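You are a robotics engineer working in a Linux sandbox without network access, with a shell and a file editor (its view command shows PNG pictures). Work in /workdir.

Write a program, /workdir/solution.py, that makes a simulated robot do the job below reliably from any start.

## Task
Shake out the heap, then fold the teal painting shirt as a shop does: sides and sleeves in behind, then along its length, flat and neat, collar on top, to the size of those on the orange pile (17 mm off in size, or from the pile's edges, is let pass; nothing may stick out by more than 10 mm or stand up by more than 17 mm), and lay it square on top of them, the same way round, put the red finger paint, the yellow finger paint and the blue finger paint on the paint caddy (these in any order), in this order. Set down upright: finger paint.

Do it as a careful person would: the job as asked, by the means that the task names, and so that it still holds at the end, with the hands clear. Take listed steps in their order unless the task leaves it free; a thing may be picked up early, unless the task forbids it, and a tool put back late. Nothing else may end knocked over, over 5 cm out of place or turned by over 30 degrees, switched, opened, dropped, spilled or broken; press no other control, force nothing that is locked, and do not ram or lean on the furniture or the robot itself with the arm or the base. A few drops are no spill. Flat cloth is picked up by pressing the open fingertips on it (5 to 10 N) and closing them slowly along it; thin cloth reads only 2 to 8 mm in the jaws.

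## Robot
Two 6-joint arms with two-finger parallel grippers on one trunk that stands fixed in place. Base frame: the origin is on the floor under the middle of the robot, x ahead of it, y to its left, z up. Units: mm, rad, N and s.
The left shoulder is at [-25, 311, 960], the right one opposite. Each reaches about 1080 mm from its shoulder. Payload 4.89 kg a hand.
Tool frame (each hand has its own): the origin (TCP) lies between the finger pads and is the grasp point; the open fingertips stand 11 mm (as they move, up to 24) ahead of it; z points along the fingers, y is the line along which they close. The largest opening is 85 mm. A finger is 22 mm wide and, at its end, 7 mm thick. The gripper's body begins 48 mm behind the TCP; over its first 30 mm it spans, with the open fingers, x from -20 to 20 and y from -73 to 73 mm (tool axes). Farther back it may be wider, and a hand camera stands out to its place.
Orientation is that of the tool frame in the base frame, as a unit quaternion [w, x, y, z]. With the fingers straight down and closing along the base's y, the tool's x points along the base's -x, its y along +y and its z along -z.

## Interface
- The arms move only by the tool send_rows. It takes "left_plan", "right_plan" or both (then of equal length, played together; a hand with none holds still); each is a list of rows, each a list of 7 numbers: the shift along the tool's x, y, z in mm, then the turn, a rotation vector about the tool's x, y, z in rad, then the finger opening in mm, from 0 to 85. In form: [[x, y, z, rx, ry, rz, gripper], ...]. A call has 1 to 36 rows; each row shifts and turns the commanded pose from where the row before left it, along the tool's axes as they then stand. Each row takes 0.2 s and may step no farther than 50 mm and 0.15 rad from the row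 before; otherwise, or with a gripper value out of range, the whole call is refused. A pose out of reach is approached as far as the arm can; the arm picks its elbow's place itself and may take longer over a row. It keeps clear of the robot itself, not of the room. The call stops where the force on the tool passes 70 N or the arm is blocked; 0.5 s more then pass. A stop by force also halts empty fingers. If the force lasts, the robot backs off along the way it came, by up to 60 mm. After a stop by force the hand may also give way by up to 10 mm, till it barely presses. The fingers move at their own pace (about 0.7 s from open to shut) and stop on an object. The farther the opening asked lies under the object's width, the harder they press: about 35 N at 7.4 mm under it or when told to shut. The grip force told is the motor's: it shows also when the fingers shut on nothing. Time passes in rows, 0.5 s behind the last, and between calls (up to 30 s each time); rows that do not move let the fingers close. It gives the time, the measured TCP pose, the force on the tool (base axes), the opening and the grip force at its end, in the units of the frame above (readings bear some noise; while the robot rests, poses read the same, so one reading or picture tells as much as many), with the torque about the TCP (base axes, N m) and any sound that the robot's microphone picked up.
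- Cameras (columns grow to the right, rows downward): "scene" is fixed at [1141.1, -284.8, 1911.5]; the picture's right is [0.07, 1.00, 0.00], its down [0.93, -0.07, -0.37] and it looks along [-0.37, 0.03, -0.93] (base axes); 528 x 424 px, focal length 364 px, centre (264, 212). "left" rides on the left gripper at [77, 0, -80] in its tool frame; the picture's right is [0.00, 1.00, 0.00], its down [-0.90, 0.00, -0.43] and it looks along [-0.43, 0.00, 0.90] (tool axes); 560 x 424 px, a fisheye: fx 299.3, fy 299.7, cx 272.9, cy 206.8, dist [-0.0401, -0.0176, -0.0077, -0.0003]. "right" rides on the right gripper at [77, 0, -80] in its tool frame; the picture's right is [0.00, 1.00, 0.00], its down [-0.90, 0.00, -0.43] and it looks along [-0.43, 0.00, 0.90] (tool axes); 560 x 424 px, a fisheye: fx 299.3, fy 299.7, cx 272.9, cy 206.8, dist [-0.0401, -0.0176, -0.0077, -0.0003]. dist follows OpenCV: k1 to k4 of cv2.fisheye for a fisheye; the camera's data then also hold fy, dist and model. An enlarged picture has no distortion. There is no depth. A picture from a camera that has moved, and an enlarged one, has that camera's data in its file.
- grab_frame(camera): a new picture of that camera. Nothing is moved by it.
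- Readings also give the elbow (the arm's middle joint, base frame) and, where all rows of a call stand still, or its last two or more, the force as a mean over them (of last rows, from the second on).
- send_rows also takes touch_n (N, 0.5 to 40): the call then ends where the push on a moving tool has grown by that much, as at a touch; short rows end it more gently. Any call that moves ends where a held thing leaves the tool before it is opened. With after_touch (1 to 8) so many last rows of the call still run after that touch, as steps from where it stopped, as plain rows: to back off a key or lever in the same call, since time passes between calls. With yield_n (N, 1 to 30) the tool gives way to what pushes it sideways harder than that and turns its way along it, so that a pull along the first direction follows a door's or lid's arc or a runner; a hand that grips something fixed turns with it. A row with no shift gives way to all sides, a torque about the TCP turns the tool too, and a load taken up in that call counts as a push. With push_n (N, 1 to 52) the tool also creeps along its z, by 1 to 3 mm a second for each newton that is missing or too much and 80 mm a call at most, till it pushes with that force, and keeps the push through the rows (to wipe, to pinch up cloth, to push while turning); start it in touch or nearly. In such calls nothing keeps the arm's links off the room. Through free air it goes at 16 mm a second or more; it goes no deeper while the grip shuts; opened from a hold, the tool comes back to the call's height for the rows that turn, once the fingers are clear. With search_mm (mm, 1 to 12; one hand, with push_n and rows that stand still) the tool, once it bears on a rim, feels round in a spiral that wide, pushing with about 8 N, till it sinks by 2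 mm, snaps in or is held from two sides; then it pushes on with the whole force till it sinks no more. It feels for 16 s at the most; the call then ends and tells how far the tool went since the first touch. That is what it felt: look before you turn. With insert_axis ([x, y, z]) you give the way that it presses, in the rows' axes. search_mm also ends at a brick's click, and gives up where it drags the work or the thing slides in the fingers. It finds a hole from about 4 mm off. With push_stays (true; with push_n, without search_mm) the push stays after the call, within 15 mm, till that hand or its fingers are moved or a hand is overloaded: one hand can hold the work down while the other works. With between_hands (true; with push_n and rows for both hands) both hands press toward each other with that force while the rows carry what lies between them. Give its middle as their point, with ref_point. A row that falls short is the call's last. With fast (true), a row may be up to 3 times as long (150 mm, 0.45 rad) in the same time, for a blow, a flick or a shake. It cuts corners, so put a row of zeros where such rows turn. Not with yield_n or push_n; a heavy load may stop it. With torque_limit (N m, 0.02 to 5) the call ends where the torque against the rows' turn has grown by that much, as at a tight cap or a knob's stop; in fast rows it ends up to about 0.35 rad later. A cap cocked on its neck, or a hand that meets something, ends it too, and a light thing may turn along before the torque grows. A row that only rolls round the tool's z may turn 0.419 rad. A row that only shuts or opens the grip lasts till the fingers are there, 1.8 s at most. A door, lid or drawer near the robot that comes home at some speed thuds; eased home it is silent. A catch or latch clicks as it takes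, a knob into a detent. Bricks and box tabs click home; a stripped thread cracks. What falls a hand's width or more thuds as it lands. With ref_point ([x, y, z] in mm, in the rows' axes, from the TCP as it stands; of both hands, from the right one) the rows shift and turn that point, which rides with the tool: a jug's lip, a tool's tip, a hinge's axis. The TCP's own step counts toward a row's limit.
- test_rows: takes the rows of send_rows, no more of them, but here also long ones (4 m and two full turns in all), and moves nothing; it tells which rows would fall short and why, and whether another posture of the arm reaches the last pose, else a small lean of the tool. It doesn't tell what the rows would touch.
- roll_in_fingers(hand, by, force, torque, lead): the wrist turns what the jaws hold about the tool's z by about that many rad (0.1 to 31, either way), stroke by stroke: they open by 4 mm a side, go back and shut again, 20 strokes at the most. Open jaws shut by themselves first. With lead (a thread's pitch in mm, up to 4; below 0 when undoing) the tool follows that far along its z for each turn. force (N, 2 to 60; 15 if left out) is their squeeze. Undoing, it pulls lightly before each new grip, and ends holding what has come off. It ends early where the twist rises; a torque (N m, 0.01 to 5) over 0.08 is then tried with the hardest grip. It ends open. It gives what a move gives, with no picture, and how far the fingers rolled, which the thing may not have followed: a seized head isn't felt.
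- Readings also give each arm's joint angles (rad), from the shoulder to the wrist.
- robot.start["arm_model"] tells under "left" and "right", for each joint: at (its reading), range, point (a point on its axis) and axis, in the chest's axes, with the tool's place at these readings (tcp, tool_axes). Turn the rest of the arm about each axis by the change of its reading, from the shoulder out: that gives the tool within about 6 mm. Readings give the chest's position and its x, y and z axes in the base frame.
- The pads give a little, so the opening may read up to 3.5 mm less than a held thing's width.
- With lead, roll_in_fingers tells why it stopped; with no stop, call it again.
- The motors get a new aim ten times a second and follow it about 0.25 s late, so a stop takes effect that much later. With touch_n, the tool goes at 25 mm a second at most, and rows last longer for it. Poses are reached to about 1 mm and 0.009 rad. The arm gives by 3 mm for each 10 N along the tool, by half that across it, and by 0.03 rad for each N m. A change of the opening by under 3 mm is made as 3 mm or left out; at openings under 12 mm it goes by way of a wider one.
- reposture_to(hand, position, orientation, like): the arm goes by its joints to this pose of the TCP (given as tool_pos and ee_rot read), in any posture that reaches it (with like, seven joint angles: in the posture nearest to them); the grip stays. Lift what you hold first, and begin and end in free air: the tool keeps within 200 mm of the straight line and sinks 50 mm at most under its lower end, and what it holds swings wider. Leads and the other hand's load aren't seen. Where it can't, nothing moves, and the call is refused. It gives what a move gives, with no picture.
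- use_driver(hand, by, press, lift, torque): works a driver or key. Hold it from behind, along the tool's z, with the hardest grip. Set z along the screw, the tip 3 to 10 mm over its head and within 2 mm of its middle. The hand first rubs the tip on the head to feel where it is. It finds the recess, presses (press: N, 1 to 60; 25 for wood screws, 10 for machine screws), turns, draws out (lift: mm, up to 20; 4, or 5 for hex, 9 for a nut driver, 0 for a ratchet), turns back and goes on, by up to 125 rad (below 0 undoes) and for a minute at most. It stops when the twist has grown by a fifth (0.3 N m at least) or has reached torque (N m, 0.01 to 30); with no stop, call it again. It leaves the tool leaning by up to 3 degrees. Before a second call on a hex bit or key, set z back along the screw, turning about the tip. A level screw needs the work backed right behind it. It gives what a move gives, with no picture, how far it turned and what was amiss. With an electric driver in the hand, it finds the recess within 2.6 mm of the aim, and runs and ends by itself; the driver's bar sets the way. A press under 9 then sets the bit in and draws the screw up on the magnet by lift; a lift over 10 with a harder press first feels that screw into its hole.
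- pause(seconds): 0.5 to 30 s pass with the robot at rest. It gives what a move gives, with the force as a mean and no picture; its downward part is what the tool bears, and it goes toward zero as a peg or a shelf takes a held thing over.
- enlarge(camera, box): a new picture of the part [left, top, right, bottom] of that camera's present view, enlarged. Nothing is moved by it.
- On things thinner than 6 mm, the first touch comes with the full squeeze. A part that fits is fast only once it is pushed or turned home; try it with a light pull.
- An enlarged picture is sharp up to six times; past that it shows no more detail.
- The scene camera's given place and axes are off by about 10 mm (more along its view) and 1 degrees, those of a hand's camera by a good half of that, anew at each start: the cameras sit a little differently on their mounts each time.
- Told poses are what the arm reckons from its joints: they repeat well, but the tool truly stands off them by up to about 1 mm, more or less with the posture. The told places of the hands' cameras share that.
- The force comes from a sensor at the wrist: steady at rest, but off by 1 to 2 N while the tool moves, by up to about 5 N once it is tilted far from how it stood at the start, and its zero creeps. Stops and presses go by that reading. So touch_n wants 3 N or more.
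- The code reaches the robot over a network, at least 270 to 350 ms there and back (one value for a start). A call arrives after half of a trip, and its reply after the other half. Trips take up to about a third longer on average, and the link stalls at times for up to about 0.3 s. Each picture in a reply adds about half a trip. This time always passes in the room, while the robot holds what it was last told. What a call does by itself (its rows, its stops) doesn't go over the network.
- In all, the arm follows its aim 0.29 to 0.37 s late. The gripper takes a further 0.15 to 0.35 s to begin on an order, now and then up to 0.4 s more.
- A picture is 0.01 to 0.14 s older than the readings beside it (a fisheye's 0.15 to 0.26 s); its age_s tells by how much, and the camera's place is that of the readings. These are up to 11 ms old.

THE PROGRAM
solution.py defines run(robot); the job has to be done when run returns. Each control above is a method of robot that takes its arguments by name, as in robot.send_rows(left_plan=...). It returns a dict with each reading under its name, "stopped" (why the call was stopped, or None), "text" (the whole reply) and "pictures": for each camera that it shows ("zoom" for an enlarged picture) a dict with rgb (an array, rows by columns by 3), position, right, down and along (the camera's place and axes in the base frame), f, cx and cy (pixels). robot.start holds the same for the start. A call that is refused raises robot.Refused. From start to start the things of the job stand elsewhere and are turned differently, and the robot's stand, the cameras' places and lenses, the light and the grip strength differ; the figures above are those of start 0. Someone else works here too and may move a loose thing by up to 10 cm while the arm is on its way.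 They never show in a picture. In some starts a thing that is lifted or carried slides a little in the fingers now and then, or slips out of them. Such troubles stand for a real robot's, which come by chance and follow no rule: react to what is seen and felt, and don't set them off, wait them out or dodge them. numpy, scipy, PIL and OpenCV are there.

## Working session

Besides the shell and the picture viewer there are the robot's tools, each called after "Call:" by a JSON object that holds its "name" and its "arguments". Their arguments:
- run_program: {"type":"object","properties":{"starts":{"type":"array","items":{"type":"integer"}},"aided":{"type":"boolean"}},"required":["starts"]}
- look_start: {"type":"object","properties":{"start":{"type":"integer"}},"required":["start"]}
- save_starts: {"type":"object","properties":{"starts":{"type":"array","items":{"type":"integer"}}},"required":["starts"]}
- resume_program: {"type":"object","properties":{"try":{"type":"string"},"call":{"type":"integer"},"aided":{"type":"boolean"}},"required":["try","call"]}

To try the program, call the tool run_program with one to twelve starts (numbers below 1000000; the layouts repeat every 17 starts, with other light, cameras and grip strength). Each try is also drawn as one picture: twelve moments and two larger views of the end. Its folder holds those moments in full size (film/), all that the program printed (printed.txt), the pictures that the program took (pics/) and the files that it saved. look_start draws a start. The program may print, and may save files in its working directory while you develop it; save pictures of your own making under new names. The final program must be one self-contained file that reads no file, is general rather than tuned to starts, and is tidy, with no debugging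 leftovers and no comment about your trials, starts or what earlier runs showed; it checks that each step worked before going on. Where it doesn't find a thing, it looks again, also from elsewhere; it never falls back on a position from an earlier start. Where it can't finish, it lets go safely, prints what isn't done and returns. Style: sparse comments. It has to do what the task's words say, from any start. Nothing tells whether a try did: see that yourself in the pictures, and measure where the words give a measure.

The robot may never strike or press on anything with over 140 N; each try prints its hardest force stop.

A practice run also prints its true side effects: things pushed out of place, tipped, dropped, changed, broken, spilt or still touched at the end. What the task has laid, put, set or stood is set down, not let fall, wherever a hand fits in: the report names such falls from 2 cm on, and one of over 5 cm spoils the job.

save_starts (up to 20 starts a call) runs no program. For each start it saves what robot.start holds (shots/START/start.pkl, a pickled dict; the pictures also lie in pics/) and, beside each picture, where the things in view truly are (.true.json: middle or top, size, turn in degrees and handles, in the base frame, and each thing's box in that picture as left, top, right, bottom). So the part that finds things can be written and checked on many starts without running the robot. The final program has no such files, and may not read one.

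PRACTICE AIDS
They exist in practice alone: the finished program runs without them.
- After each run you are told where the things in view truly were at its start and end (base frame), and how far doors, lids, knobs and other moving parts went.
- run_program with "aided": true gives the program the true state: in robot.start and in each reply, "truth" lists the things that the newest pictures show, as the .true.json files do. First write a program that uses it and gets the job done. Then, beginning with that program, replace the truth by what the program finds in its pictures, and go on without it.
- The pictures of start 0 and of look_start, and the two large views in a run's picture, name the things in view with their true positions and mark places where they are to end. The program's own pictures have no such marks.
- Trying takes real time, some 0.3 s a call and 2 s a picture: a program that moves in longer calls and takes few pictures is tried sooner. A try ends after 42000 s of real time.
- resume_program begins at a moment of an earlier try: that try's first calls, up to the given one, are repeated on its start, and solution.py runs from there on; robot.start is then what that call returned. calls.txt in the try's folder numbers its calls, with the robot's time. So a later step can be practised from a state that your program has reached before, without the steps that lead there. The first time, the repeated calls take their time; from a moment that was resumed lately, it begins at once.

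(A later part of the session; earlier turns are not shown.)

```bash
cd /workdir; cat src/e_hands.py src/f_shirt.py
```

```text
# ---------------------------------------------------------------- handling cloth

BODY = np.array([[x, y, -48] for x in (-22, 22) for y in (-60, 60)] + [[0, 0, -20]]
                + [[x, y, -110] for x in (-42, 42) for y in (-42, 42)]
                + [[x, y, z] for x in (60, 98) for y in (-20, 20) for z in (-65, -105)])


def hold(middle, az, span, rows=0, pitch=0.0, splay=0.0, rise=0.0, yaws=(-90, 90)):
    """Two hands side by side, facing az, reached after some rows; rise lifts the left one."""
    return np.array([*middle, az, span, pitch, splay, rise, *rad(yaws), rows], float)


def lean_to_reach(hand, P, R, margin=30, easing=0.3):
    """The least lean of the tool, to or from its shoulder, that lets the fingertips reach P."""
    axis = np.cross(heading(outward(hand, P)), UP)
    folded = joints(hand, P - 20 * R[:, 2], R)[0][3] > 2.45
    best = -np.inf, R
    for degrees in range(86):
        S = turn(axis * rad(-degrees if folded else degrees)) @ R
        q, left = joints(hand, P - 20 * S[:, 2], S)
        if q[3] < 2.45 if folded else left > margin - easing * degrees:
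            return S
        best = max(best, (left, S), key=lambda item: item[0])
    return best[1]


class Hands:
    """Moves of one or both hands with cloth."""

    def __init__(self, rig, table):
        self.rig, self.table, self.go, self.paths = rig, table, rig.go, rig.paths

    def headroom(self, p, R):
        points = p + BODY @ R.T
        return (points[:, 2] - self.table.floor(points)).min() - 4

    def pose(self, key, hand):
        az, span, pitch, splay, rise = key[3:8]
        P = key[:3] + heading(az + np.pi / 2) * SIDE[hand] * span / 2 + UP * rise * (hand == "left")
        P[2] = max(P[2], self.table.floor(P[None])[0] + 2)
        yaw = key[8 + HANDS.index(hand)]
        R = rz(az) @ turn([0, -pitch, 0]) @ turn([-splay * SIDE[hand], 0, 0]) @ aim(yaw)
        twist = az + yaw - outward(hand, P)
        R = lean_to_reach(hand, P, R @ rz(twist - np.clip(twist, -2.8, 2.8)))
        p = P - 20 * R[:, 2]
        return p + UP * max(0.0, -self.headroom(p, R)), R

    def held(self, az, **options):
        """The present hold, facing about az."""
        A, B = (p + 20 * R[:, 2] for p, R in (self.rig.told[hand] for hand in HANDS))
        return hold(at((A + B) / 2, B[2]), az + wrap(azimuth(B - A) + np.pi / 2 - az),
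                    np.linalg.norm((A - B)[:2]), rise=A[2] - B[2], **options)

    def rigid(self, az):
        """The present hold, and poses for holds that keep the hands as they stand to each other; span adds to theirs."""
        held = {hand: (p + 20 * R[:, 2], R) for hand, (p, R) in self.rig.told.items()}
        centre = (held["left"][0] + held["right"][0]) / 2

        def pose(key, hand, lean=True):
            offset = rz(key[3] - az) @ (held[hand][0] - centre)
            P = key[:3] + offset + unit(offset) * key[4] / 2
            R = rz(key[3]) @ turn([0, -key[5], 0]) @ rz(-az) @ held[hand][1]
            if lean and joints(hand, P - 20 * R[:, 2], R)[1] < 2:
                R = lean_to_reach(hand, P, R, 3, 0)
            return P - 20 * R[:, 2], R

        return hold(centre, az, 0), pose

    def carry(self, keys, calm=1, pose=None):
        """Paths through holds. Averaging over one swing of the cloth (calm rows) leaves it hanging still."""
        pose = pose or self.pose
        rows = [a + (b - a) * u for a, b in zip(keys, keys[1:]) for u in np.arange(1, b[-1] + 1) / b[-1]]
        rows = np.array([keys[0]] * (calm - 1) + rows + [keys[-1]] * (calm - 1))
        paths = self.paths()
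        for path in paths:
            odd = turn_of(path.R @ pose(keys[0], path.hand)[1].T)
            for i in range(len(rows) - calm + 1):
                p, R = pose(rows[i:i + calm].mean(0), path.hand)
                S = turn(odd * max(0.0, 1 - (i + 1) / 8)) @ R
                path.add(p + 20 * (R[:, 2] - S[:, 2]), S)
        return paths

    def stances(self, hand, P, z, az, lean=0):
        """Tool orientations for a pinch with the jaws across az, the nearest to a lean (degrees) first."""
        found = []
        for off in range(-60, 61, 5):
            if abs(az + rad(off) - outward(hand, P)) > 2.95:
                continue
            for tilt in range(-50, 66, 5):
                R = aim(az + rad(off), rad(tilt))
                p = touching(P, R, z)
                if min(spare(hand, p, R), spare(hand, p + 45 * UP, R)) > 7 and self.headroom(p, R) > 0:
                    found.append((abs(off) + 0.4 * abs(tilt - lean) + (tilt - lean) ** 2 / 400, R))
        if not found:
            raise Trouble("the shirt is out of reach")
        return sorted(found, key=lambda item: item[0])

    def pair_stance(self, points, z, yaws, leans):
        """Orientations for a pinch with both hands that keep the arms apart."""
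        left, right = (self.stances(hand, P, z, yaw, lean) for hand, P, yaw, lean in zip(HANDS, points, yaws, leans))
        pairs = sorted(((a + b, A, B) for a, A in left[:150] for b, B in right[:10]), key=lambda item: item[0])
        rooms = []
        for _, A, B in pairs:
            a, b = touching(points[0], A, z), touching(points[1], B, z)
            rooms.append(min(elbow_room((a + [0, y, 40], A), (b, B)) for y in (0, 60, 120)))
            if rooms[-1] > 8:
                break
        return pairs[np.argmax(rooms)][1:]

    def hover(self, spots, z, opening):
        paths = {}
        for hand in sorted(spots, reverse=True):
            (P, R), path = spots[hand], self.rig.path(hand)
            over = touching(P, R, z + 40)
            if "right" in paths and P[1] < spots["right"][0][1] + 100:
                aside = over + [0, 170, 0]
                path.to(aside + UP * max(0.0, 15 - self.headroom(aside, R)), R, opening)
                path.wait(len(paths["right"].rows) - len(path.rows) - 3)
            else:
                path.to(over + 45 * UP, R, opening)
            paths[hand] = path.to(over, R, opening)
        self.go(*paths.values())

    def pinch(self, spots, z, least, push=9.5):
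        """Presses the hovering fingertips on the cloth and shuts them, again and harder where they catch too little."""
        rig = self.rig
        free = {hand: rig.force(hand)[2] for hand in spots}
        opening = max(rig.grip[hand] for hand in spots)
        self.go(*(rig.path(hand).to(touching(P, R, z + 12), rows=2).to(touching(P, R, z, opening), rows=3).wait(2)
                  for hand, (P, R) in spots.items()))
        hands = list(spots)
        for attempt in range(3):
            # The fingertips advance as they shut, so the hand gives way.
            back = {hand: (fingertips(30) - fingertips(opening)) * rig.told[hand][1][:, 2] for hand in hands}
            if attempt:
                self.go(*(rig.path(hand).by(back[hand], grip=opening).wait(3) for hand in hands))
            missing = {hand: np.clip(push + 1.5 * attempt - rig.force(hand)[2] + free[hand], -10, 8) for hand in hands}
            if max(abs(n) for n in missing.values()) > 1:
                self.go(*(rig.path(hand).by(-UP * n / 2.3).wait(1) for hand, n in missing.items()))
            if opening > 40:
                self.go(*(rig.path(hand).jaws(opening / 2 + 15).jaws(30, 3, -0.6 * back[hand]).by(-0.4 * back[hand], rows=2)
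                          for hand in hands))
            rig.play(*(rig.path(hand).to(grip=0) for hand in hands))
            hands = [hand for hand in hands if rig.opening(hand) < least]
            if not hands:
                break
        self.check_hold(spots)

    def tauten(self, most):
        """Moves the right hand away from the left one until the cloth between them pulls."""
        away = unit(self.rig.told["right"][0] - self.rig.told["left"][0])
        self.rig.play(self.rig.path("right").by(most * away, step=3.5), touch_n=3.5)

    def check_hold(self, hands=HANDS):
        if min(self.rig.opening(hand) for hand in hands) < 0.8:
            raise Trouble("the shirt slipped from the fingers")

    def release(self, paths, opening, retreat, withdraw=0.0):
        """Opens the fingers at the end of the paths, draws them out of the cloth and clears the view."""
        for path in paths:
            path.jaws(opening, 1).wait(2)
            for shift in (retreat - withdraw * path.R[:, 2], 60 * UP):
                P = path.p + 20 * path.R[:, 2] + shift
                R = lean_to_reach(path.hand, P, path.R)
                path.to(P - 20 * R[:, 2], R, rows=2)
        self.table.clear_view(paths)

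    def pinch_both(self, points, yaws, opening, least, z=TABLE - 2.5, leans=(0, 0)):
        spots = dict(zip(HANDS, zip(points, self.pair_stance(points, z, yaws, leans))))
        self.hover(spots, z, opening)
        self.pinch(spots, z, least)


# ---------------------------------------------------------------- the shirt

WIDTH, FOLD_LINE = 325.0, 92.0
HOOK = np.array([580.0, 20.0, 1340.0])


class Shirt:
    """Shakes the shirt out, folds it and lays it on the pile."""

    hem_inset, stroke, inset = 62, 0, 34

    def __init__(self, rig, table):
        self.rig, self.table, self.hands = rig, table, Hands(rig, table)
        self.go, self.carry = rig.go, self.hands.carry

    def look(self):
        for _ in range(2):
            picture, grid = self.table.look([self.table.edge + 190, self.table.right - 170], [260, 350])
            mask = shirt_mask(picture, grid)
            if mask is not None:
                return mask, grid
        raise Trouble("the shirt is not where it was laid")

    def hang_by_cuff(self):
        """A cuff lies open at the heap's right end."""
        rig = self.rig
        grid = Map([820, 150], [280, 600], TABLE + 20, 2.0)
        mask = shirt_mask(rig.picture("scene"), grid)
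        if mask is None:
            raise Trouble("the teal shirt was not found")
        heap = at(grid.place(middle(mask)), TABLE)
        picture, grid = self.table.look(heap, 220, TABLE + 2)
        R = aim(rad(20), rad(10))
        self.go(rig.path("left").to(viewing(heap + [20, -50, 0], R, 300), R, 85).wait(2), self.scan_path(62))
        mask = footprint([picture, rig.picture("left")], grid)
        if mask is None:
            raise Trouble("the teal shirt was not found")
        rim = outline(mask, grid)
        corner = rim[np.argmax(rim @ heading(rad(-72)))]
        inward = unit(grid.place(middle(mask)) - corner)
        P, az = corner + 19 * inward, azimuth(inward) - np.pi / 2
        spots = {"left": (P, self.hands.stances("left", P, TABLE, az)[0][1])}
        self.hands.hover(spots, TABLE, 32)
        self.hands.pinch(spots, TABLE - 1, 2.0, 7)
        above = at(P, 1000) - [20, 0, 0]
        path = rig.path("left").to(above, lean_to_reach("left", above, aim(az))).to([660, 180, 1260], aim(az, rad(20)), step=40)
        self.go(calmed(path.to(HOOK, aim(rad(20), rad(15)), step=30), 6).wait(4))

    def scan_path(self, degrees):
        R = aim(rad(degrees), rad(60))
        return self.rig.path("right").to(viewing(HOOK - 480 * UP, R, 290, (-0.43, 0, 0.9)), R, 85).wait(2)

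    def find_free_cuff(self):
        """Two ends hang lowest: a corner of the hem, and the free cuff on the side away from the neck."""
        pictures = []
        for degrees in (62, 88, 114, 140):
            self.go(self.scan_path(degrees))
            pictures.append(self.rig.picture("right"))
        p, R = self.rig.told["left"]
        ends = hanging_ends(pictures, p - 480 * UP)
        if ends is None:
            raise Trouble("the shirt does not hang from the hand")
        gap = ends[0] - ends[1]
        return ends if np.cos(azimuth(gap) - azimuth(-R[:, 0]) + rad(75)) + gap[2] / 30 > 0 else ends[::-1]

    def take_free_cuff(self):
        rig = self.rig
        for _ in range(4):
            cuff, hem = self.find_free_cuff()
            for az in sorted(rad(np.arange(50, 141, 5)), key=lambda az: abs(wrap(az - azimuth(hem - cuff)))):
                R = aim(az, rad(65))
                p = cuff + 20 * UP - 8 * R[:, 2]
                if min(spare("right", p - back * R[:, 2], R) for back in (0, 55, 110)) > 10:
                    break
            self.go(rig.path("right").to(p - 110 * R[:, 2], R, 78).to(p, step=30))
            rig.play(rig.path("right").to(grip=0))
            if rig.opening("right") > 2:
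                break
            self.go(rig.path("right").jaws(78).to(p - 110 * R[:, 2]))
        self.hands.check_hold()

    def shake_and_spread(self):
        """Holding both cuffs, draws the shirt over the table's edge: it lies face down, hem near."""
        y = max(self.table.right - 185, -375)

        def over(x, height, rows):
            return hold([self.table.edge + x, y, TABLE + height], 0, 410, rows, yaws=(80, 90))

        paths = self.rig.paths()
        for path in paths:
            path.to(*self.hands.pose(over(-70, 380, 0), path.hand), rows=20)
        self.go(*(calmed(path, 3) for path in paths))
        self.hands.check_hold()
        shake = [over(-70, height, 1) for height in (380, 440, 440, 330, 330, 440, 440, 330, 330, 380, 380)]
        self.go(*self.carry(shake), fast=True)
        self.hands.check_hold()
        keys = [shake[-1], over(-70, 380, 2), over(-60, 130, 7), over(290, 170, 11), over(325, 50, 4)]
        self.hands.release(self.carry(keys), 40, [0, 0, 30])

    def turn_over(self):
        """By the corners of the hem: the shirt then lies face up, collar near, with a pleat across it."""
        edge = self.table.edge
        mask, grid = self.look()
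        rim = outline(mask, grid)
        a, b = (rim[np.argmax(rim @ [-1, 0.8 * side, 0])] for side in (1, -1))
        v = unit(a - b)
        u = np.cross(v, UP)
        self.hands.pinch_both([a + 14 * (u - v), b + 14 * (u + v)], azimuth(u) + rad([-90, 90]), 32, 2.7)
        start = self.hands.held(0)
        span, y = start[4] + 6, max(self.table.right - 180, -330 + 0.9 * (edge - 590))

        def over(x, height, rows):
            return hold([edge + x, y, TABLE + height], 0, span, rows)

        keys = [start, hold(start[:3] + [20, 0, 60], start[3], span, 2), over(90, 290, 6), over(40, 470, 5), over(18, 445, 2)]
        self.go(*self.carry(keys, 5))
        self.hands.check_hold()
        keys = [keys[-1], over(42, 418, 2), over(88, 385, 3), over(160, 310, 4), over(235, 235, 3), over(145, 160, 5),
                over(295, 30, 7), over(322, 8, 2)]
        self.hands.release(self.carry(keys), 40, [15, 0, 0], 35)

    def fold_sides(self):
        """Lifts the shirt by one fold line, so that this side drops behind, and lays it down over the other side."""
        table = self.table
        mask, grid = self.look()
        rim, centre = outline(mask, grid), grid.place(middle(mask))
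        hem, v = side_of(mask, grid, centre, heading(-np.pi / 2), -110, 110)
        u = np.cross(UP, v)
        side = crossing(mask, grid, hem - 55 * u, v)[1] + 55 * u
        left, right = (rim[np.argmax(rim @ (-u + 0.25 * sign * v))] for sign in (-1, 1))
        across = unit(unit(right - left) + v)
        shoulder = crossing(mask, grid, right + (FOLD_LINE - 55) * across, np.cross(UP, across))[0]
        points = [shoulder + 14 * u, side - (WIDTH / 2 - FOLD_LINE) * v - self.hem_inset * u]
        self.hands.pinch_both(points, [azimuth(u)] * 2, 30, 3.0)
        span, yaws = 363.0 - self.hem_inset, (-90, -90)
        x, y = table.rim[table.rim[:, 0] < table.edge + 220, :2].T
        y = (y + 0.7 * np.maximum(0, x - table.edge - 173)).min(initial=table.right + 60) - 46

        def over(x, height, rows, pitch=0.0):
            return hold([table.edge + x, y - span / 2, TABLE + height], 0, span, rows, pitch, yaws=yaws)

        start = self.hands.held(np.pi / 2, yaws=yaws)
        keys = [start, hold(start[:3] + [0, 15, 50], start[3] - 0.1, start[4], 2, splay=0.1, yaws=yaws),
                hold([table.edge + 135, y - 110, TABLE + 200], 0.6, span - 25, 7, yaws=yaws), over(-50, 370, 8)]
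        self.go(*self.carry(keys, 5))
        self.hands.tauten(52)
        self.hands.check_hold()
        span, k = self.hands.held(0)[4] - 3, self.stroke
        keys = [over(-50, 370, 0), over(-45, 210, 6), over(220, 210, 10), over(198, 175, 3, 0.15), over(163 - k / 2, 120, 4, 0.5),
                over(132 - k, 70, 3, 0.8), over(105 - k, 40, 2, 0.95), over(40, 26, 4, 0.95), over(18, 14, 2, 0.95)]
        self.hands.release(self.carry(keys), 14, [-20, 0, 20])

    def fold_onto_pile(self):
        """Lifts the strip by its middle, so that it hangs doubled, and lays it on the pile, collar first."""
        table, opening = self.table, 54
        mask, grid = self.look()
        table.find_pile()
        centre = grid.place(middle(mask))
        sides = [side_of(mask, grid, centre, heading(sign * np.pi / 2), -150, 150) for sign in (1, -1)]
        u = unit(sides[0][1] - sides[1][1])
        v = np.cross(u, UP)
        centre += (((outline(mask, grid) - centre) @ u).max() - 225) * u
        a, b = crossing(mask, grid, centre, v)
        # The right hand reaches a far pile better if it pinches leaning the way it will have to stretch.
        leans = (25, 35) if joints("right", table.pile + [50, -60, 230], aim(table.facing, 1.1))[1] < 0 else (0, 0)
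        self.hands.pinch_both([a + (self.inset + 3) * v, b - self.inset * v], azimuth(u) + rad([-90, 90]), opening, 4.8, TABLE, leans)
        start, pose = self.hands.rigid(azimuth(u))
        u = heading(table.facing)

        def over(x, height, rows, pitch):
            return hold(table.pile + x * u + (8 + height) * UP, table.facing, 3, rows, pitch)

        def reach(x, pitch):
            return min(spare(hand, *pose(over(x, 228, 0, pitch), hand, False)) for hand in HANDS)

        choices = [(x, pitch) for x in range(108, 20, -4) for pitch in (0.3, 0.5, 0.7, 0.9, 1.1, 1.3)]
        ahead, pitch = max(choices, key=lambda choice: min(2, reach(*choice)))
        # What the hands cannot reach is made up by swinging the hanging ends forward as they come down.
        swing = 1.2 * max(0, 100 - ahead)
        keys = [start, hold(start[:3] + [0, 10, 60], start[3], 3, 2), hold(start[:3] + [0, 40, 220], start[3], 3, 5),
                hold(start[:3] + [40, 150, 300], 0.4, 3, 9, 0.15), over(ahead - swing - 15, 255, 9, pitch),
                over(ahead - swing, 238, 2, pitch)]
        self.go(*(path.wait(2) for path in self.carry(keys, 4, pose)))
        self.hands.check_hold()
        keys = [keys[-1], over(ahead, 230, 2, pitch), over(ahead - 3, 196, 1, pitch), over(-10, 108, 6, max(0.7, pitch)),
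                over(-71, 40, 4, 1.0), over(-94, 14, 3, 1.0)]
        self.hands.release(self.carry(keys, 1, pose), 20, -34 * u + 18 * UP)
```

```bash
cd /workdir; cat src/d_find.py src/d_pots.py src/d_table.py
```

```text
# ---------------------------------------------------------------- finding things

TABLE = 740.0
PILE_TOP = TABLE + 34
FOLDED = np.array([229.0, 189.0])
PRINT_DOTS = {175: (-82, -28), 335: (-90, 12), 0: (-66, 39), 48: (-38, 30), 125: (-28, 0), 222: (-39, -31)}


def hue_gap(h, hue):
    return np.abs((h - hue + 180) % 360 - 180)


def middle(mask):
    return np.argwhere(mask).mean(0)


def hull(mask):
    filled = np.zeros(mask.shape, np.uint8)
    cv2.fillConvexPoly(filled, cv2.convexHull(np.argwhere(mask)[:, ::-1].astype(np.int32)), 1)
    return filled > 0


def is_teal(rgb):
    h, s, v = hsv(rgb)
    return (hue_gap(h, 172) < 23) & (s > 0.3) & (v > 0.05)


def is_orange(rgb):
    h, s, v = hsv(rgb)
    return (hue_gap(h, 22) < 16) & (s > 0.62) & (v > 0.15)


def is_pale(rgb):
    _, s, v = hsv(rgb)
    return (s < 0.3) & (v > 0.25)


def shirt_mask(picture, grid):
    """The teal shirt with its print, or None."""
    rgb = picture.sample(grid.points)
    parts = blobs(opened(is_teal(rgb), 2 / grid.step), 3000 / grid.step ** 2)
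    if not parts:
        return None
    inner = hull(parts[0]) & ~is_wood(rgb) & ~is_orange(rgb) | hull(parts[0]) & is_pale(rgb)
    return ndimage.binary_fill_holes(blobs(parts[0] | opened(inner & (hsv(rgb)[2] > 0.5), 5 / grid.step))[0])


def find_edge(picture, y):
    """The x of the table's near edge, over the stretch of y given."""
    grid = Map([640, np.mean(y)], [160, np.ptp(y) / 2], TABLE, 1.0)
    rgb = np.median(picture.sample(grid.points).astype(float), axis=1)
    tone = ndimage.gaussian_filter1d(rgb[:, 0] + rgb[:, 1] - rgb[:, 2], 2.5, order=1)
    return grid.origin[0] + np.argmax(tone[5:-5]) + 5


def find_orange(picture):
    grid = Map([880, 0], [260, 560], PILE_TOP - 8, 3.0)
    rgb = picture.sample(grid.points)
    for part in blobs(opened(is_orange(rgb), 2), 1500):
        if (hull(part) & is_pale(rgb)).sum() > 200:
            return grid.place(np.argwhere(hull(part)))
    return None


def find_print(picture, grid, shirt):
    """The middle and heading of the folded shirt that a mask covers, by its print, or None."""
    rgb = picture.sample(grid.points)
    for part in blobs(opened(is_pale(rgb) & hull(shirt), 2), 3000):
        oval = hull(part)
        white = np.median(rgb[part], axis=0)
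        h, s, _ = hsv(np.clip(rgb * (220 / white), 0, 255))
        seen, model = [], []
        for dot in blobs(opened(oval & (s > 0.3), 4), 150):
            tone = np.degrees(np.angle(np.exp(1j * rad(h[dot])).mean()))
            hue = min(PRINT_DOTS, key=lambda k: hue_gap(tone, k))
            if dot.sum() < 800 and hue_gap(tone, hue) < 20:
                seen.append(complex(*grid.place(middle(dot))[:2]))
                model.append(complex(*PRINT_DOTS[hue]))
        if len(seen) >= 4:
            seen, model = np.array(seen), np.array(model)
            angle = np.angle(np.sum((seen - seen.mean()) * np.conj(model - model.mean())))
            shifts = seen - model * np.exp(1j * angle)
            if np.abs(shifts - shifts.mean()).max() < 9:
                return np.array([shifts.mean().real, shifts.mean().imag, grid.z]), angle
    return None


def outline(mask, grid):
    line = max(cv2.findContours(mask.astype(np.uint8), cv2.RETR_EXTERNAL, cv2.CHAIN_APPROX_NONE)[0], key=len)
    return grid.place(line[:, 0, ::-1])


def footprint(pictures, grid):
    """Where all pictures show the shirt; what is raised off the table drops out."""
    mask, seen = np.ones(grid.shape, bool), np.zeros(grid.shape, bool)
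    for picture in pictures:
        rgb = picture.sample(grid.points)
        teal = closed(is_teal(rgb), 3)
        mask &= teal | (rgb.max(-1) < 25)
        seen |= teal
    parts = blobs(opened(mask & seen, 2), 3000)
    return ndimage.binary_fill_holes(parts[0]) if parts else None


def low_ends(picture, centre):
    """Rays to the low ends of the shirt that hangs about centre, and the shirt's mask."""
    origin = picture.pose()[0]
    across = np.cross(unit(at(centre - origin, 0)), UP)
    sheet = centre + np.arange(-130, 170)[:, None, None] * UP + np.arange(-170, 171)[:, None] * across
    r, g, b = np.moveaxis(cv2.GaussianBlur(picture.sample(sheet).astype(np.float32), (0, 0), 1.5), -1, 0)
    parts = blobs(opened((g - r > 0.28 * g) & (np.abs(b - 0.92 * g) < 0.25 * g + 3) | (r + g + b < 20), 4), 2500)
    parts = [part for part in parts if part[-1].any()]
    if not parts:
        return [], None
    low = ndimage.gaussian_filter1d(np.where(parts[0].any(0), parts[0].argmax(0), len(sheet)).astype(float), 1.5)
    ends = find_peaks(-low, prominence=7, distance=18)[0]
    rays = []
    for end in ends[low[ends] < low.min() + 65]:
        near = np.arange(max(0, end - 14), min(len(low), end + 15))
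        rays.append(unit(sheet[int(low[end]), int(near[low[near] < low[end] + 5].mean())] - origin))
    return rays, picture.pixels(sheet[parts[0]][::5])


def hanging_ends(pictures, centre):
    """The two places that best explain the low ends in all pictures, or None."""
    views = [(picture, *low_ends(picture, centre)) for picture in pictures]
    rays = [(picture.pose()[0], ray) for picture, found, _ in views for ray in found]
    origins, rays = (np.reshape([item[i] for item in rays], (-1, 3)) for i in (0, 1))
    points = (origins[:, None] + np.arange(170, 430, 4)[:, None] * rays[:, None]).reshape(-1, 3)
    if not len(points):
        return None
    miss = np.minimum(np.linalg.norm(np.cross(points[:, None] - origins, rays), axis=-1), 25) ** 2
    outside = sum(np.minimum(cKDTree(mask).query(picture.pixels(points))[0], 25) ** 2
                  for picture, _, mask in views if mask is not None)
    cost = np.minimum(miss[:, None], miss[None]).sum(-1) + outside + outside[:, None]
    gap = points[:, None] - points
    cost += 0.01 * (np.linalg.norm(gap[..., :2], axis=-1) - 75) ** 2 + 1e4 * (np.linalg.norm(gap, axis=-1) < 35)
    return points[list(np.unravel_index(np.argmin(cost), cost.shape))]


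def side_of(mask, grid, p, u, first, last):
    """The mask's edge to the left of the line through p along u, between two distances: a point and a direction."""
    v, along = np.cross(UP, u), np.arange(first, last, 4.0)
    inside = grid.read(mask, p + along[:, None, None] * u + np.arange(-260.0, 260)[:, None] * v) > 0.5
    along, aside = along[inside.any(1)], 259.5 - inside[inside.any(1), ::-1].argmax(1)
    if len(along) < 5:
        raise Trouble("the shirt does not lie as it should")
    slope = theilslopes(aside, along)[0]
    return p + np.median(aside - slope * along) * v, unit(u + slope * v)


def crossing(mask, grid, p, u):
    """Where the line through p along u enters and leaves the mask."""
    line = p + np.arange(-450.0, 450)[:, None] * u
    inside = np.flatnonzero(grid.read(mask, line) > 0.5)
    if not len(inside):
        raise Trouble("the shirt does not lie as it should")
    return line[inside[0]], line[inside[-1]]


POT_RADIUS, POT_HEIGHT = 21.0, 52.0
PAINT_HUES = {"red": (358, 18), "yellow": (52, 11.5), "blue": (222, 20)}
CADDY, CADDY_FLOOR, CADDY_RIM = np.array([130.0, 125.0]), TABLE + 11, TABLE + 36


def pot_skin():
    """Points on the painted parts of a pot, about its middle, and their normals times their areas."""
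    skin = []
    for e in map(heading, rad(np.arange(0, 360, 10))):
        skin += [(20.5 * e + z * UP, 3 * 3.6 * e) for z in (-24.5, -21.5, -18.5, 9.5, 12.5, 15.5, 18.5, 21.5, 24.5)]
        skin += [(r * e + 26 * end * UP, 3 * 0.175 * r * end * UP) for r in np.arange(1.5, 21, 3) for end in (1, -1)]
    return [np.array(part) for part in zip(*skin)]


def upright_to(axis):
    """The least turn that takes the vertical to an axis."""
    return turn(np.arccos(np.clip(axis[2], -1, 1)) * heading(azimuth(axis) + np.pi / 2))


def paint(picture, colour):
    """How much each pixel looks like the paint; yellow is judged against the wood, which it is close to."""
    wood = np.median(picture.rgb[is_wood(picture.rgb)], axis=0)
    gains = np.array([1.0, 0.83, 0.57]) * wood[0] / wood if colour == "yellow" else 1.0
    h, s, v = hsv(cv2.GaussianBlur(picture.rgb * gains, (0, 0), 0.8))
    hue, width = PAINT_HUES[colour]
    return (np.clip((width - hue_gap(h, hue)) / 3 + 0.5, 0, 1) * np.clip((s - 0.2) / 0.15, 0, 1) * (v > 0.1)).astype(np.float32)


def inside(caddy, p, margin=0.0):
    return bool((np.abs((p - caddy[0]) @ rz(caddy[1]))[:2] < CADDY / 2 - margin).all())


def find_pot(picture, colour, grid, caddy):
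    """The middle and the axis, toward the lid, of a pot within the grid, or None."""
    painted, origin = paint(picture, colour), picture.pose()[0]
    points, areas = pot_skin()

    def agreement(centres, axis):
        Q = upright_to(axis)
        normals = areas @ Q.T
        facing = np.maximum(0, normals @ unit(origin - centres.mean(0)))
        # Paint in the shade often doesn't show, so missing it costs little there.
        lit = np.clip(normals[:, 2] / np.linalg.norm(normals, axis=1), 0.15, 1)
        seen = picture.sample(centres[:, None] + points @ Q.T, painted)
        return (seen - lit * (1 - seen)) @ facing / (np.pi * POT_RADIUS ** 2)

    def resting(p, axis):
        return at(p, floor + POT_HEIGHT / 2 * abs(axis[2]) + POT_RADIUS * np.hypot(*axis[:2]))

    def refined(p, axis):
        def placed(x):
            leaning = unit(axis + upright_to(axis) @ [x[2], x[3], 0] / 40)
            leaning = leaning if axis[2] else unit(at(leaning, 0))
            return resting(p[:2] + x[:2], leaning), leaning

        fit = minimize(lambda x: 0.002 * np.hypot(x[2], x[3]) * abs(axis[2]) - agreement(placed(x)[0][None], placed(x)[1])[0],
                       np.zeros(4), method="Nelder-Mead", options=dict(initial_simplex=4 * np.eye(5, 4), xatol=0.2, fatol=0.002))
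        return -fit.fun, *placed(fit.x)

    cover = picture.sample(grid.points, painted)
    cover = ndimage.uniform_filter(cover, int(40 / grid.step)) - ndimage.uniform_filter(cover, int(90 / grid.step))
    seen = grid.place(np.unravel_index(np.argmax(cover), cover.shape))
    ring = at(seen, TABLE) + [[36 * heading(az) for az in rad(np.arange(0, 360, 10))]]
    floor = CADDY_FLOOR if inside(caddy, seen) else TABLE + 6 * (is_pale(picture.sample(ring)).mean() > 0.4)
    trials = []
    for axis in [UP] + [heading(az) for az in rad(np.arange(0, 360, 20))]:
        centres = Map(seen, 40, resting(seen, axis)[2], 4.0).points.reshape(-1, 3)
        scores = agreement(centres, axis)
        trials.append((scores.max() + axis[2], centres[scores.argmax()], axis))
    score, centre, axis = max((refined(p, axis) for _, p, axis in sorted(trials, key=lambda t: -t[0])[:3]),
                              key=lambda fit: fit[0] + 0.2 * fit[2][2])
    return (centre, axis) if score > 0.4 else None


def rim_scores(picture, places, az, step):
    """How well a caddy fits at each place: its rim is light, and a dark wall shows on the camera's side of it."""
    tone = np.log(picture.sample(places).astype(np.float32)[..., :2].sum(-1) + 30)
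    view = (picture.pose()[0] - places) @ rz(az)
    score = 0.0
    for axis in (0, 1):
        ridge = -ndimage.gaussian_filter1d(tone, 2.2 / step, axis, order=2) / step ** 2
        wall = np.clip(view[..., axis] / view[..., 2] / 0.2, -1, 1)
        drop = tone - np.where(wall > 0, np.roll(tone, -round(5 / step), axis), np.roll(tone, round(5 / step), axis))
        line = np.tanh(ridge / 0.025) + np.abs(wall) * np.tanh(drop / 0.4)
        line = np.sqrt(np.maximum(0.01, ndimage.uniform_filter1d(line, int(106 / step), 1 - axis)))
        score += sum(np.roll(line, round(side * (CADDY[axis] / 2 - 2.5) / step), axis) for side in (1, -1)) / 4
    return score


def find_caddy(pictures, near, half):
    """The middle and heading of the caddy, or None."""
    headings = rad(np.arange(0, 180, 3))
    for step, reach in ((1.5, half), (1.0, 6)):
        grid, rim, fits = Map([0, 0], reach + 75, 0.0, step), int(72 / step), []
        for az in headings:
            places = at(near, CADDY_RIM) + grid.points @ rz(az).T
            score = np.mean([rim_scores(picture, places, az, step) for picture in pictures], axis=0)[rim:-rim, rim:-rim]
            fits.append((score.max(), places[rim:-rim, rim:-rim].reshape(-1, 3)[score.argmax()], az))
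        score, near, az = max(fits, key=lambda fit: fit[0])
        headings = az + rad(np.arange(-3, 4))
    return (near, az) if score > 0.8 else None


class Table:
    """What is known of the table: its near edge and the orange pile."""

    def __init__(self, rig):
        self.rig, self.overview = rig, rig.picture("scene")
        self.edge = self.pile = self.facing = self.rim = self.right = None

    def look(self, centre, half, z=TABLE + 4, step=1.0):
        grid = Map(centre, half, z, step)
        corners = grid.points[::grid.shape[0] - 1, ::grid.shape[1] - 1].reshape(-1, 3)
        return self.rig.close_up(self.overview, corners), grid

    def survey(self):
        """Views the table with all cameras, makes them agree, and finds the edge and the pile."""
        rig = self.rig
        orange = find_orange(self.overview)
        if orange is None:
            rig.go(*(path.to([330, 400 * SIDE[path.hand], 1100], DOWN) for path in rig.paths()))
            orange = find_orange(rig.picture("scene"))
        if orange is None:
            raise Trouble("the orange pile was not found")
        pile, right = orange.mean(0), orange[:, 1].min()
        edge = find_edge(self.overview, [right - 380, right - 40])
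        targets = {"left": at(pile, TABLE) + [-110, 130, 0], "right": np.array([edge + 200, right - 230, TABLE])}
        pictures = [self.look(targets["right"], 330)[0], self.look(targets["left"] + [60, 30, 0], 260)[0]]
        for off, tilt, roll, distance in ((0, 25, 80, 330), (0, 10, 0, 430), (35, 20, -60, 330)):
            paths = []
            for hand, target in targets.items():
                R = aim(outward(hand, target) - SIDE[hand] * rad(off), rad(tilt), -SIDE[hand] * rad(roll))
                paths.append(rig.path(hand).to(viewing(target, R, distance + 40 * (hand == "left")), R, 85).wait(2))
            rig.go(*paths)
            pictures += [rig.picture(hand) for hand in HANDS]
        calibrate(pictures, rig.mounts, Map([880, right - 60], [340, 620], TABLE, 2.0))
        self.edge, self.right, self.pile = find_edge(pictures[0], [right - 380, right - 40]), right, pile
        self.clear_view()
        if not (self.find_pile() or self.find_pile()):
            raise Trouble("the orange pile was not found")

    def find_pile(self):
        """Looks where the pile was; tells whether its print was seen."""
        picture, grid = self.look(self.pile, 240, PILE_TOP)
        parts = blobs(opened(is_orange(picture.sample(grid.points)), 4), 8000)
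        found = parts and find_print(picture, grid, parts[0])
        if found:
            self.pile, self.facing = found
            self.rim = picture.on_plane(picture.pixels(outline(hull(parts[0]), grid)), PILE_TOP - 12)
            self.right = self.rim[:, 1].min()
        return bool(found)

    def floor(self, points):
        """The height of what lies under the points."""
        gap = (np.abs((points - self.pile) @ rz(self.facing))[:, :2] - FOLDED / 2).max(1)
        z = TABLE + (PILE_TOP + 8 - TABLE) * np.clip((52 - gap) / 30, 0, 1)
        return np.where(points[:, 0] > self.edge - 10, z, 0.0)

    def clear_view(self, paths=None):
        left, right = paths or self.rig.paths()
        left.to([self.edge - 100, self.right + 130, 960], aim(rad(-60)))
        right.to([self.edge - 70, self.right - 480, 960], aim(rad(100)))
        self.rig.go(left, right)
```

```bash
cd /workdir; cat src/g_paints.py dev/e15.py dev/dbg.py dev/mk.sh dev/d.sh
```

```text
# ---------------------------------------------------------------- the paints

CARRY = TABLE + 140


def hand_points(opening):
    """Points on the fingers and the body of a hand, in its tool frame."""
    fingers = [[x, side * (opening / 2 + y), z] for side in (1, -1) for x in (-11, 0, 11)
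               for y, z in ((0, 22), (8, 22), (9, 0), (14, -15), (28, -35))]
    return np.concatenate([fingers, BODY, [[x, y, -48] for x in (-22, 22) for y in (-30, 0, 30)]])


class Paints:
    """Stands the pots in the caddy with the right hand."""

    def __init__(self, rig, table):
        self.rig, self.table, self.pots, self.caddy = rig, table, {}, None

    def survey(self):
        """Finds the caddy and the pots from above, and what is missing with the hand's camera."""
        rig, table = self.rig, self.table
        table.clear_view()
        centre = np.array([table.edge + 250, table.right - 640, TABLE])
        picture, grid = table.look(centre, [310, 330], TABLE + 45, 3.0)
        self.pots, self.caddy = {}, None
        for shift in (100, -100, None):
            self.caddy = self.caddy or find_caddy([picture], centre + [80, 0, 0], 260)
            for colour in PAINT_HUES if self.caddy else ():
                self.pots[colour] = self.pots.get(colour) or find_pot(picture, colour, grid, self.caddy)
            if shift is None or self.caddy and all(self.pots.values()):
                break
            R = aim(outward("right", centre), rad(20), rad(90))
            rig.go(rig.path("right").to(viewing(centre + [0, shift, 0], R, 380, (-0.43, 0, 0.9)), R, 85).wait(2))
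            picture = rig.picture("right")
        if not self.caddy:
            raise Trouble("the paint caddy was not found")
        self.pots = {colour: pot for colour, pot in self.pots.items() if pot}

    def missing(self):
        home = [colour for colour, (centre, axis) in self.pots.items() if axis[2] > 0.9 and inside(self.caddy, centre, 20)]
        return [colour for colour in PAINT_HUES if colour not in home]

    def clearance(self, points, held):
        """How near the points come to the table, the caddy and the other pots when they are lowered from above."""
        gaps = [points[:, 2] - np.where(points[:, 0] > self.table.edge - 8, TABLE + 3, 0)]
        aside = (np.abs((points - self.caddy[0]) @ rz(self.caddy[1]))[:, :2] - CADDY / 2).max(1)
        gaps.append(np.maximum(np.abs(aside + 2) - 2, points[:, 2] - CADDY_RIM + 4))
        for centre, axis in (pot for colour, pot in self.pots.items() if colour != held):
            aside = np.linalg.norm((points - centre)[:, :2], axis=1) - POT_RADIUS - 12 * (axis[2] < 0.5)
            gaps.append(np.maximum(aside, points[:, 2] - centre[2] - POT_HEIGHT / 2))
        return np.min(gaps)

    def holds(self, colour, centre, axis, grasp, opening):
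        """Costs and poses for a grasp (tilt, roll, way short of the axis) whose fingertips end at the pot's middle."""
        tilt, roll, short = grasp
        standing, points = axis[2] > 0.7, hand_points(opening)
        Q = np.eye(3) if standing else upright_to(axis)
        lid = centre + POT_HEIGHT / 2 * (axis - Q @ UP) + Q @ UP * (1 + 22 * np.cos(tilt) + 11 * np.sin(tilt))
        found = []
        for az in azimuth(axis) + rad(np.arange(0, 360, 10)):
            p, R = lid - short * Q @ heading(az), Q @ aim(az, tilt, roll)
            reach = min(spare("right", p, R), spare("right", at(p, CARRY), R))
            room = self.clearance(p + points @ R.T, colour) if reach > 4 and R[2, 2] < -0.4 and abs(self.wrist(p, R)) < 2.8 else 0
            if room > 1.5:
                # Jaws that close along a pot's lean set it straight.
                askew = 60 * abs(axis @ heading(az)) if standing else 60 * abs(R[2, 1])
                found.append((askew - 2 * min(room, 10) - 0.2 * min(reach, 30), p, R))
        return found

    def places(self, colour, grasp, avoid=()):
        """Holds that stand the pot in a free corner of the caddy, the far ones cheaper."""
        others = [centre for name, (centre, _) in self.pots.items() if name != colour] + list(avoid)
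        found = []
        for corner in ([29, 27, 0], [29, -27, 0], [-29, 27, 0], [-29, -27, 0]):
            slot = at(self.caddy[0] + rz(self.caddy[1]) @ corner, CADDY_FLOOR + POT_HEIGHT / 2)
            gap = min([54] + [np.linalg.norm((slot - centre)[:2]) for centre in others])
            far = (slot - self.caddy[0]) @ heading(outward("right", slot))
            if gap > 45:
                found += [(cost - 0.3 * far - 2 * gap, p, R) for cost, p, R in self.holds(colour, slot, UP, grasp, 52)]
        return found

    @staticmethod
    def wrist(p, R):
        return joints("right", p, R)[0][6]

    def plan(self, colour):
        """The grasp and the pose to pick with that also serve best for setting the pot down."""
        plans, short = [], 0.0 if self.pots[colour][1][2] > 0.7 else 10.0
        for grasp in [(rad(tilt), roll, short) for tilt in (0, 10, 20, 30, 40, 50, 60) for roll in (0, np.pi)]:
            places = sorted(self.places(colour, grasp), key=lambda item: item[0])[:12]
            for cost, p, R in self.holds(colour, *self.pots[colour], grasp, 66) if places else ():
                rest = min(more + 3 * abs(self.wrist(p, R) - self.wrist(q, S)) for more, q, S in places)
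                plans.append((cost + rest + 8 * grasp[0] + 2 * abs(self.wrist(p, R) - self.wrist(*self.rig.told["right"])), grasp, p, R))
        if not plans:
            raise Trouble(f"the {colour} paint cannot be reached")
        return min(plans, key=lambda item: item[0])[1:]

    def pick(self, colour):
        """Looks again from over the pot, grips its lid and lifts it; gives the grasp, or None where that failed."""
        rig = self.rig
        for _ in range(3):
            grasp, p, R = self.plan(colour)
            if np.linalg.norm(rig.told["right"][0] - at(p, CARRY)) < 15 and rig.told["right"][1][:, 1] @ R[:, 1] > 0.9:
                break
            rig.go(rig.path("right").to(at(p, CARRY), R, 66).wait(2))
            centre, axis = self.pots[colour]
            pot = find_pot(rig.picture("right"), colour, Map(centre, 130, centre[2] + 20, 3.0), self.caddy)
            if pot is None:
                return None
            if axis[2] > 0.7 < pot[1][2] and np.linalg.norm(pot[0] - centre) < 15:
                pot = pot[0] + POT_HEIGHT / 2 * (pot[1] - axis), axis
            self.pots[colour] = pot
        rig.go(rig.path("right").to(at(p, CARRY), R, 66).to(p + 45 * UP))
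        if rig.play(rig.path("right").to(p, step=15), touch_n=8):
            rig.play(rig.path("right").to(grip=37))
        if not self.holding():
            rig.play(rig.path("right").to(grip=66))
        rig.play(rig.path("right").to(at(rig.told["right"][0], CARRY), step=25))
        return grasp if self.holding() else None

    def holding(self):
        return 38 < self.rig.opening("right") < 47

    def set_down(self, colour, grasp):
        """Looks again from over the caddy and lowers the pot until it stands."""
        rig, avoid = self.rig, []
        for _ in range(6):
            here = rig.told["right"]
            places = self.places(colour, grasp, avoid) or self.places(colour, grasp)
            if not places:
                raise Trouble(f"there is no place for the {colour} paint")
            _, p, R = min(places, key=lambda item: item[0] + 3 * abs(self.wrist(*item[1:]) - self.wrist(*here)))
            if np.linalg.norm(here[0] - at(p, CARRY)) > 15:
                rig.play(rig.path("right").to(at(p, CARRY), R, step=30).wait(2))
                if not self.holding():
                    return
                self.follow_caddy()
                continue
            for inward in (0.0, 0.3):
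                spot = p + inward * at(self.caddy[0] - p, 0)
                rig.play(rig.path("right").to(spot + 68 * UP, R))
                rig.play(rig.path("right").to(spot - 8 * UP, step=10), touch_n=4)
                if not self.holding() or rig.told["right"][0][2] < p[2] + 15:
                    rig.play(rig.path("right").to(grip=52))
                    rig.go(rig.path("right").by(40 * UP, step=15).to(at(spot, CARRY)))
                    return
                rig.play(rig.path("right").to(at(spot, CARRY)))
            avoid.append(p)
        raise Trouble(f"the {colour} paint could not be set down")

    def follow_caddy(self):
        old, az = self.caddy
        found = find_caddy([self.table.look(old, 200, CADDY_RIM)[0], self.rig.picture("right")], old, 115)
        if found:
            spin = rz(wrap(4 * (found[1] - az)) / 4)
            for colour, (centre, axis) in self.pots.items():
                if inside(self.caddy, centre):
                    self.pots[colour] = found[0] + spin @ (centre - old), axis
            self.caddy = found

    def put_away(self):
        self.survey()
        for _ in range(9):
            waiting = [colour for colour in self.missing() if colour in self.pots]
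            if not waiting:
                break
            colour = min(waiting, key=lambda name: (self.pots[name][1][2] > 0.7, self.pots[name][0][0]))
            grasp = self.pick(colour)
            if grasp:
                self.set_down(colour, grasp)
            self.survey()
        if self.missing():
            raise Trouble("not on the caddy: " + ", ".join(self.missing()))


STEPS = 'hang_by_cuff take_free_cuff shake_and_spread turn_over fold_sides fold_onto_pile'.split()
traced(Table, 'survey'); traced(Shirt, *STEPS, 'find_free_cuff'); traced(Paints, 'pick', 'set_down', 'follow_caddy')
_ps = Paints.survey
def _s(self):
    TAG[0] = 'psurvey'; _ps(self); log('pots', {c: (I(p), round(np.degrees(np.arccos(min(1, a[2]))))) for c, (p, a) in self.pots.items()}, 'caddy', I(self.caddy[0]), round(np.degrees(self.caddy[1])))
Paints.survey = _s
_hold = Hands.check_hold
def _ch(self, hands=HANDS):
    if TAG[0] in STEPS[2:] and self.rig.told['left'][0][2] > 950: self.rig.picture('scene')
    _hold(self, hands)
Hands.check_hold = _ch
_carry = Hands.carry
def _c(h, keys, calm=1, pose=None):
    if pose and calm == 1: log('  ahead', round((keys[1][:3] - h.table.pile) @ heading(h.table.facing)), 'pitch', keys[1][5])
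    return _carry(h, keys, calm, pose)
Hands.carry = _c
PAINT = (5, 11, 0)
def run(robot):
    rig = Rig(robot); t = Table(rig); s = Shirt(rig, t)
    try:
        t.survey(); log('edge', t.edge, 'right', round(t.right), 'pile', I(t.pile), round(np.degrees(t.facing), 1))
        for name in STEPS: getattr(s, name)()
        TAG[0] = 'end'; t.look(t.pile, 200); stereo(s, 'packet3d', t.pile + 30 * UP)
    except Trouble as e:
        log('TROUBLE', e); TAG[0] = 'trouble'; rig.picture('scene'); dump(); return
    try:
        if layout_of(robot) in PAINT: Paints(rig, t).put_away()
    except Trouble as e: log('TROUBLE', e); TAG[0] = 'trouble'; rig.picture('scene')
    finally: dump()
import time, pickle
def log(*a):
    with open('log.txt', 'a') as f: print(*a, file=f)
def I(v): return [int(round(x)) for x in v]
def shirt_of(reply):
    for t in reply.get('truth', []):
        if 'teal' in t['name']: return t
PICS = []; TAG = ['']
_call = Rig.call
def _logged(s, name, **k):
    t = time.time(); o = _call(s, name, **k); l = s.reading; s.n = getattr(s, 'n', 0) + 1
    T = shirt_of(o); extra = ''
    if T:
        if T['own_corners'] != getattr(s, 'truth', {}).get('own_corners'): extra = ' T' + ''.join(str(I(c)) for c in T['own_corners'] + [T['neck']]).replace(' ', '') + f" {T['lies_open']} {T['top_z']:.0f}"
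        s.truth = T
    for cam, d in (o.get('pictures') or {}).items():
        PICS.append(dict(tag=TAG[0], n=s.n, cam='scene' if cam == 'zoom' else cam, zoom=cam == 'zoom', data=d, truth=o.get('truth'), mounts=s.mounts, told=dict(s.told), edge=getattr(s, 'edge', None)))
    if name not in ('grab_frame', 'enlarge') or extra:
        log(f"{s.n} {name[:4]} r{time.time()-t:.0f} t={o.get('time')} {(o.get('stopped') or '')[:70]}" + ''.join(
        f"|{h[0]}{I(l[h+'_tool_pos'])}F{I(l[h+'_force'])}o{l[h+'_opening']}".replace(' ', '') for h in HANDS if h + '_plan' in k or k.get('hand') == h) + extra)
    return o
Rig.call = _logged
_play = Rig.play
def _checked(rig, *paths, **k):
    n = max(len(p.rows) for p in paths); P = {h: [rig.told[h]] * n for h in HANDS}
    for p in paths:
        P[p.hand] = [r[:2] for r in p.wait(n - len(p.rows)).rows]
        m, i = min((spare(p.hand, r[0], r[1]), i) for i, r in enumerate(p.rows)); q, left = joints(p.hand, *p.rows[i][:2])
        if m < 1: log('   SPARE', TAG[0], p.hand, i, '/', len(p.rows), round(m), I(p.rows[i][0]), q.round(2), round(left))
    g, i = min((elbow_room(a, b), i) for i, (a, b) in enumerate(zip(P['left'], P['right'])))
    if g < 0: log('   SPARE gap', TAG[0], round(g), i, '/', n, I(P['left'][i][0]), I(P['right'][i][0]))
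    ok = _play(rig, *paths, **k)
    if not ok and not rig.reading['stopped']:
        log('   SHORT', TAG[0], [I(p.p) for p in paths])
        for p in paths:
            a, A = rig.told[p.hand]; log('     q', rig.reading[p.hand + '_joint angles'], 'want', joints(p.hand, p.p, p.R)[0].round(2), 'left', turn_of(A.T @ p.R).round(2))
            try: log('     ', rig.robot.test_rows(**{p.hand + '_plan': [[float(v) for v in (*(A.T @ (p.p - a)), *turn_of(A.T @ p.R), p.grip)]]})['text'][:400].replace('\n', ' '))
            except Exception as e: log('     ', str(e)[:100])
    return ok
Rig.play = _checked
def traced(cls, *names):
    for name in names:
        def f(self, *a, _f=getattr(cls, name), _n=name, **k):
            old = TAG[0]; TAG[0] = _n; log('==', _n)
            try: r = _f(self, *a, **k)
            finally: TAG[0] = old
            if r is not None: log('  ->', _n, *([np.round(x, 1).tolist() if isinstance(x, (np.ndarray, float)) else x for x in r] if isinstance(r, (tuple, list)) else [r]))
            return r
        setattr(cls, name, f)
_hover = Hands.hover
def _hov(self, spots, z, opening):
    log('  spots', *[(h, I(P), 'az', round(np.degrees(azimuth(R[:, 1])) - 90), 'tilt', round(np.degrees(np.arccos(-R[2, 2] * .99999)))) for h, (P, R) in spots.items()]); return _hover(self, spots, z, opening)
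Hands.hover = _hov
def dump(): pickle.dump(PICS, open('pics.pkl', 'wb'))
HEAPS = {0: [737, 237], 1: [866, 495], 2: [747, 443], 3: [861, 192], 4: [735, 435], 5: [789, 138], 6: [748, 143], 7: [791, 491], 8: [802, 238], 9: [815, 247], 10: [850, 389], 11: [817, 239], 12: [799, 245], 13: [854, 490], 14: [787, 341], 15: [824, 398], 16: [788, 496]}
def layout_of(robot):
    T = shirt_of(robot.start)
    return min(HEAPS, key=lambda k: np.hypot(*np.subtract(HEAPS[k], T['centre'][:2]))) if T else globals().get('LAYOUT', 0)
def side_view(s):
    rig = s.rig; h = 'right'; best = None
    for az in (90, 80, 70, 60, 50):
        R = aim(s.table.facing + rad(az), rad(78), rad(90)); p = viewing(s.table.pile + 35 * UP, R, 250, (-0.3, 0, 0.954))
        if spare(h, p, R) > 5 and spare(h, p + 120 * UP, R) > 5 and s.hands.headroom(p, R) > 0: break
    else: return
    s.go(rig.path(h).to(p + 120 * UP, R, 85).to(p).wait(2)); rig.picture(h)
def stereo(s, tag, c, h='left', d=230):
    old = TAG[0]; TAG[0] = tag; rig = s.rig; az = outward(h, c)
    for off, tilt in ((0, 25), (0, 5), (35, 28), (-35, 28)):
        R = aim(az + rad(off), rad(tilt)); p = viewing(c, R, d, (-0.2, 0, 0.98))
        if spare(h, p, R) > 3: s.go(rig.path(h).to(p, R, 85).wait(2)); rig.picture(h)
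    TAG[0] = old
#!/bin/bash
cd /workdir; cat src/[a-y]_*.py dev/dbg.py "$@" > solution.py; python3 -c "compile(open('solution.py').read(),'s','exec')"
cd /workdir; python3 dev/dry.py ${1:-all} 2>&1 | tr '\n' ' ' | sed 's/# /\n/g; s/GRASP//g; s/all in//g; s/SPARE/\n   SPARE/g'
```

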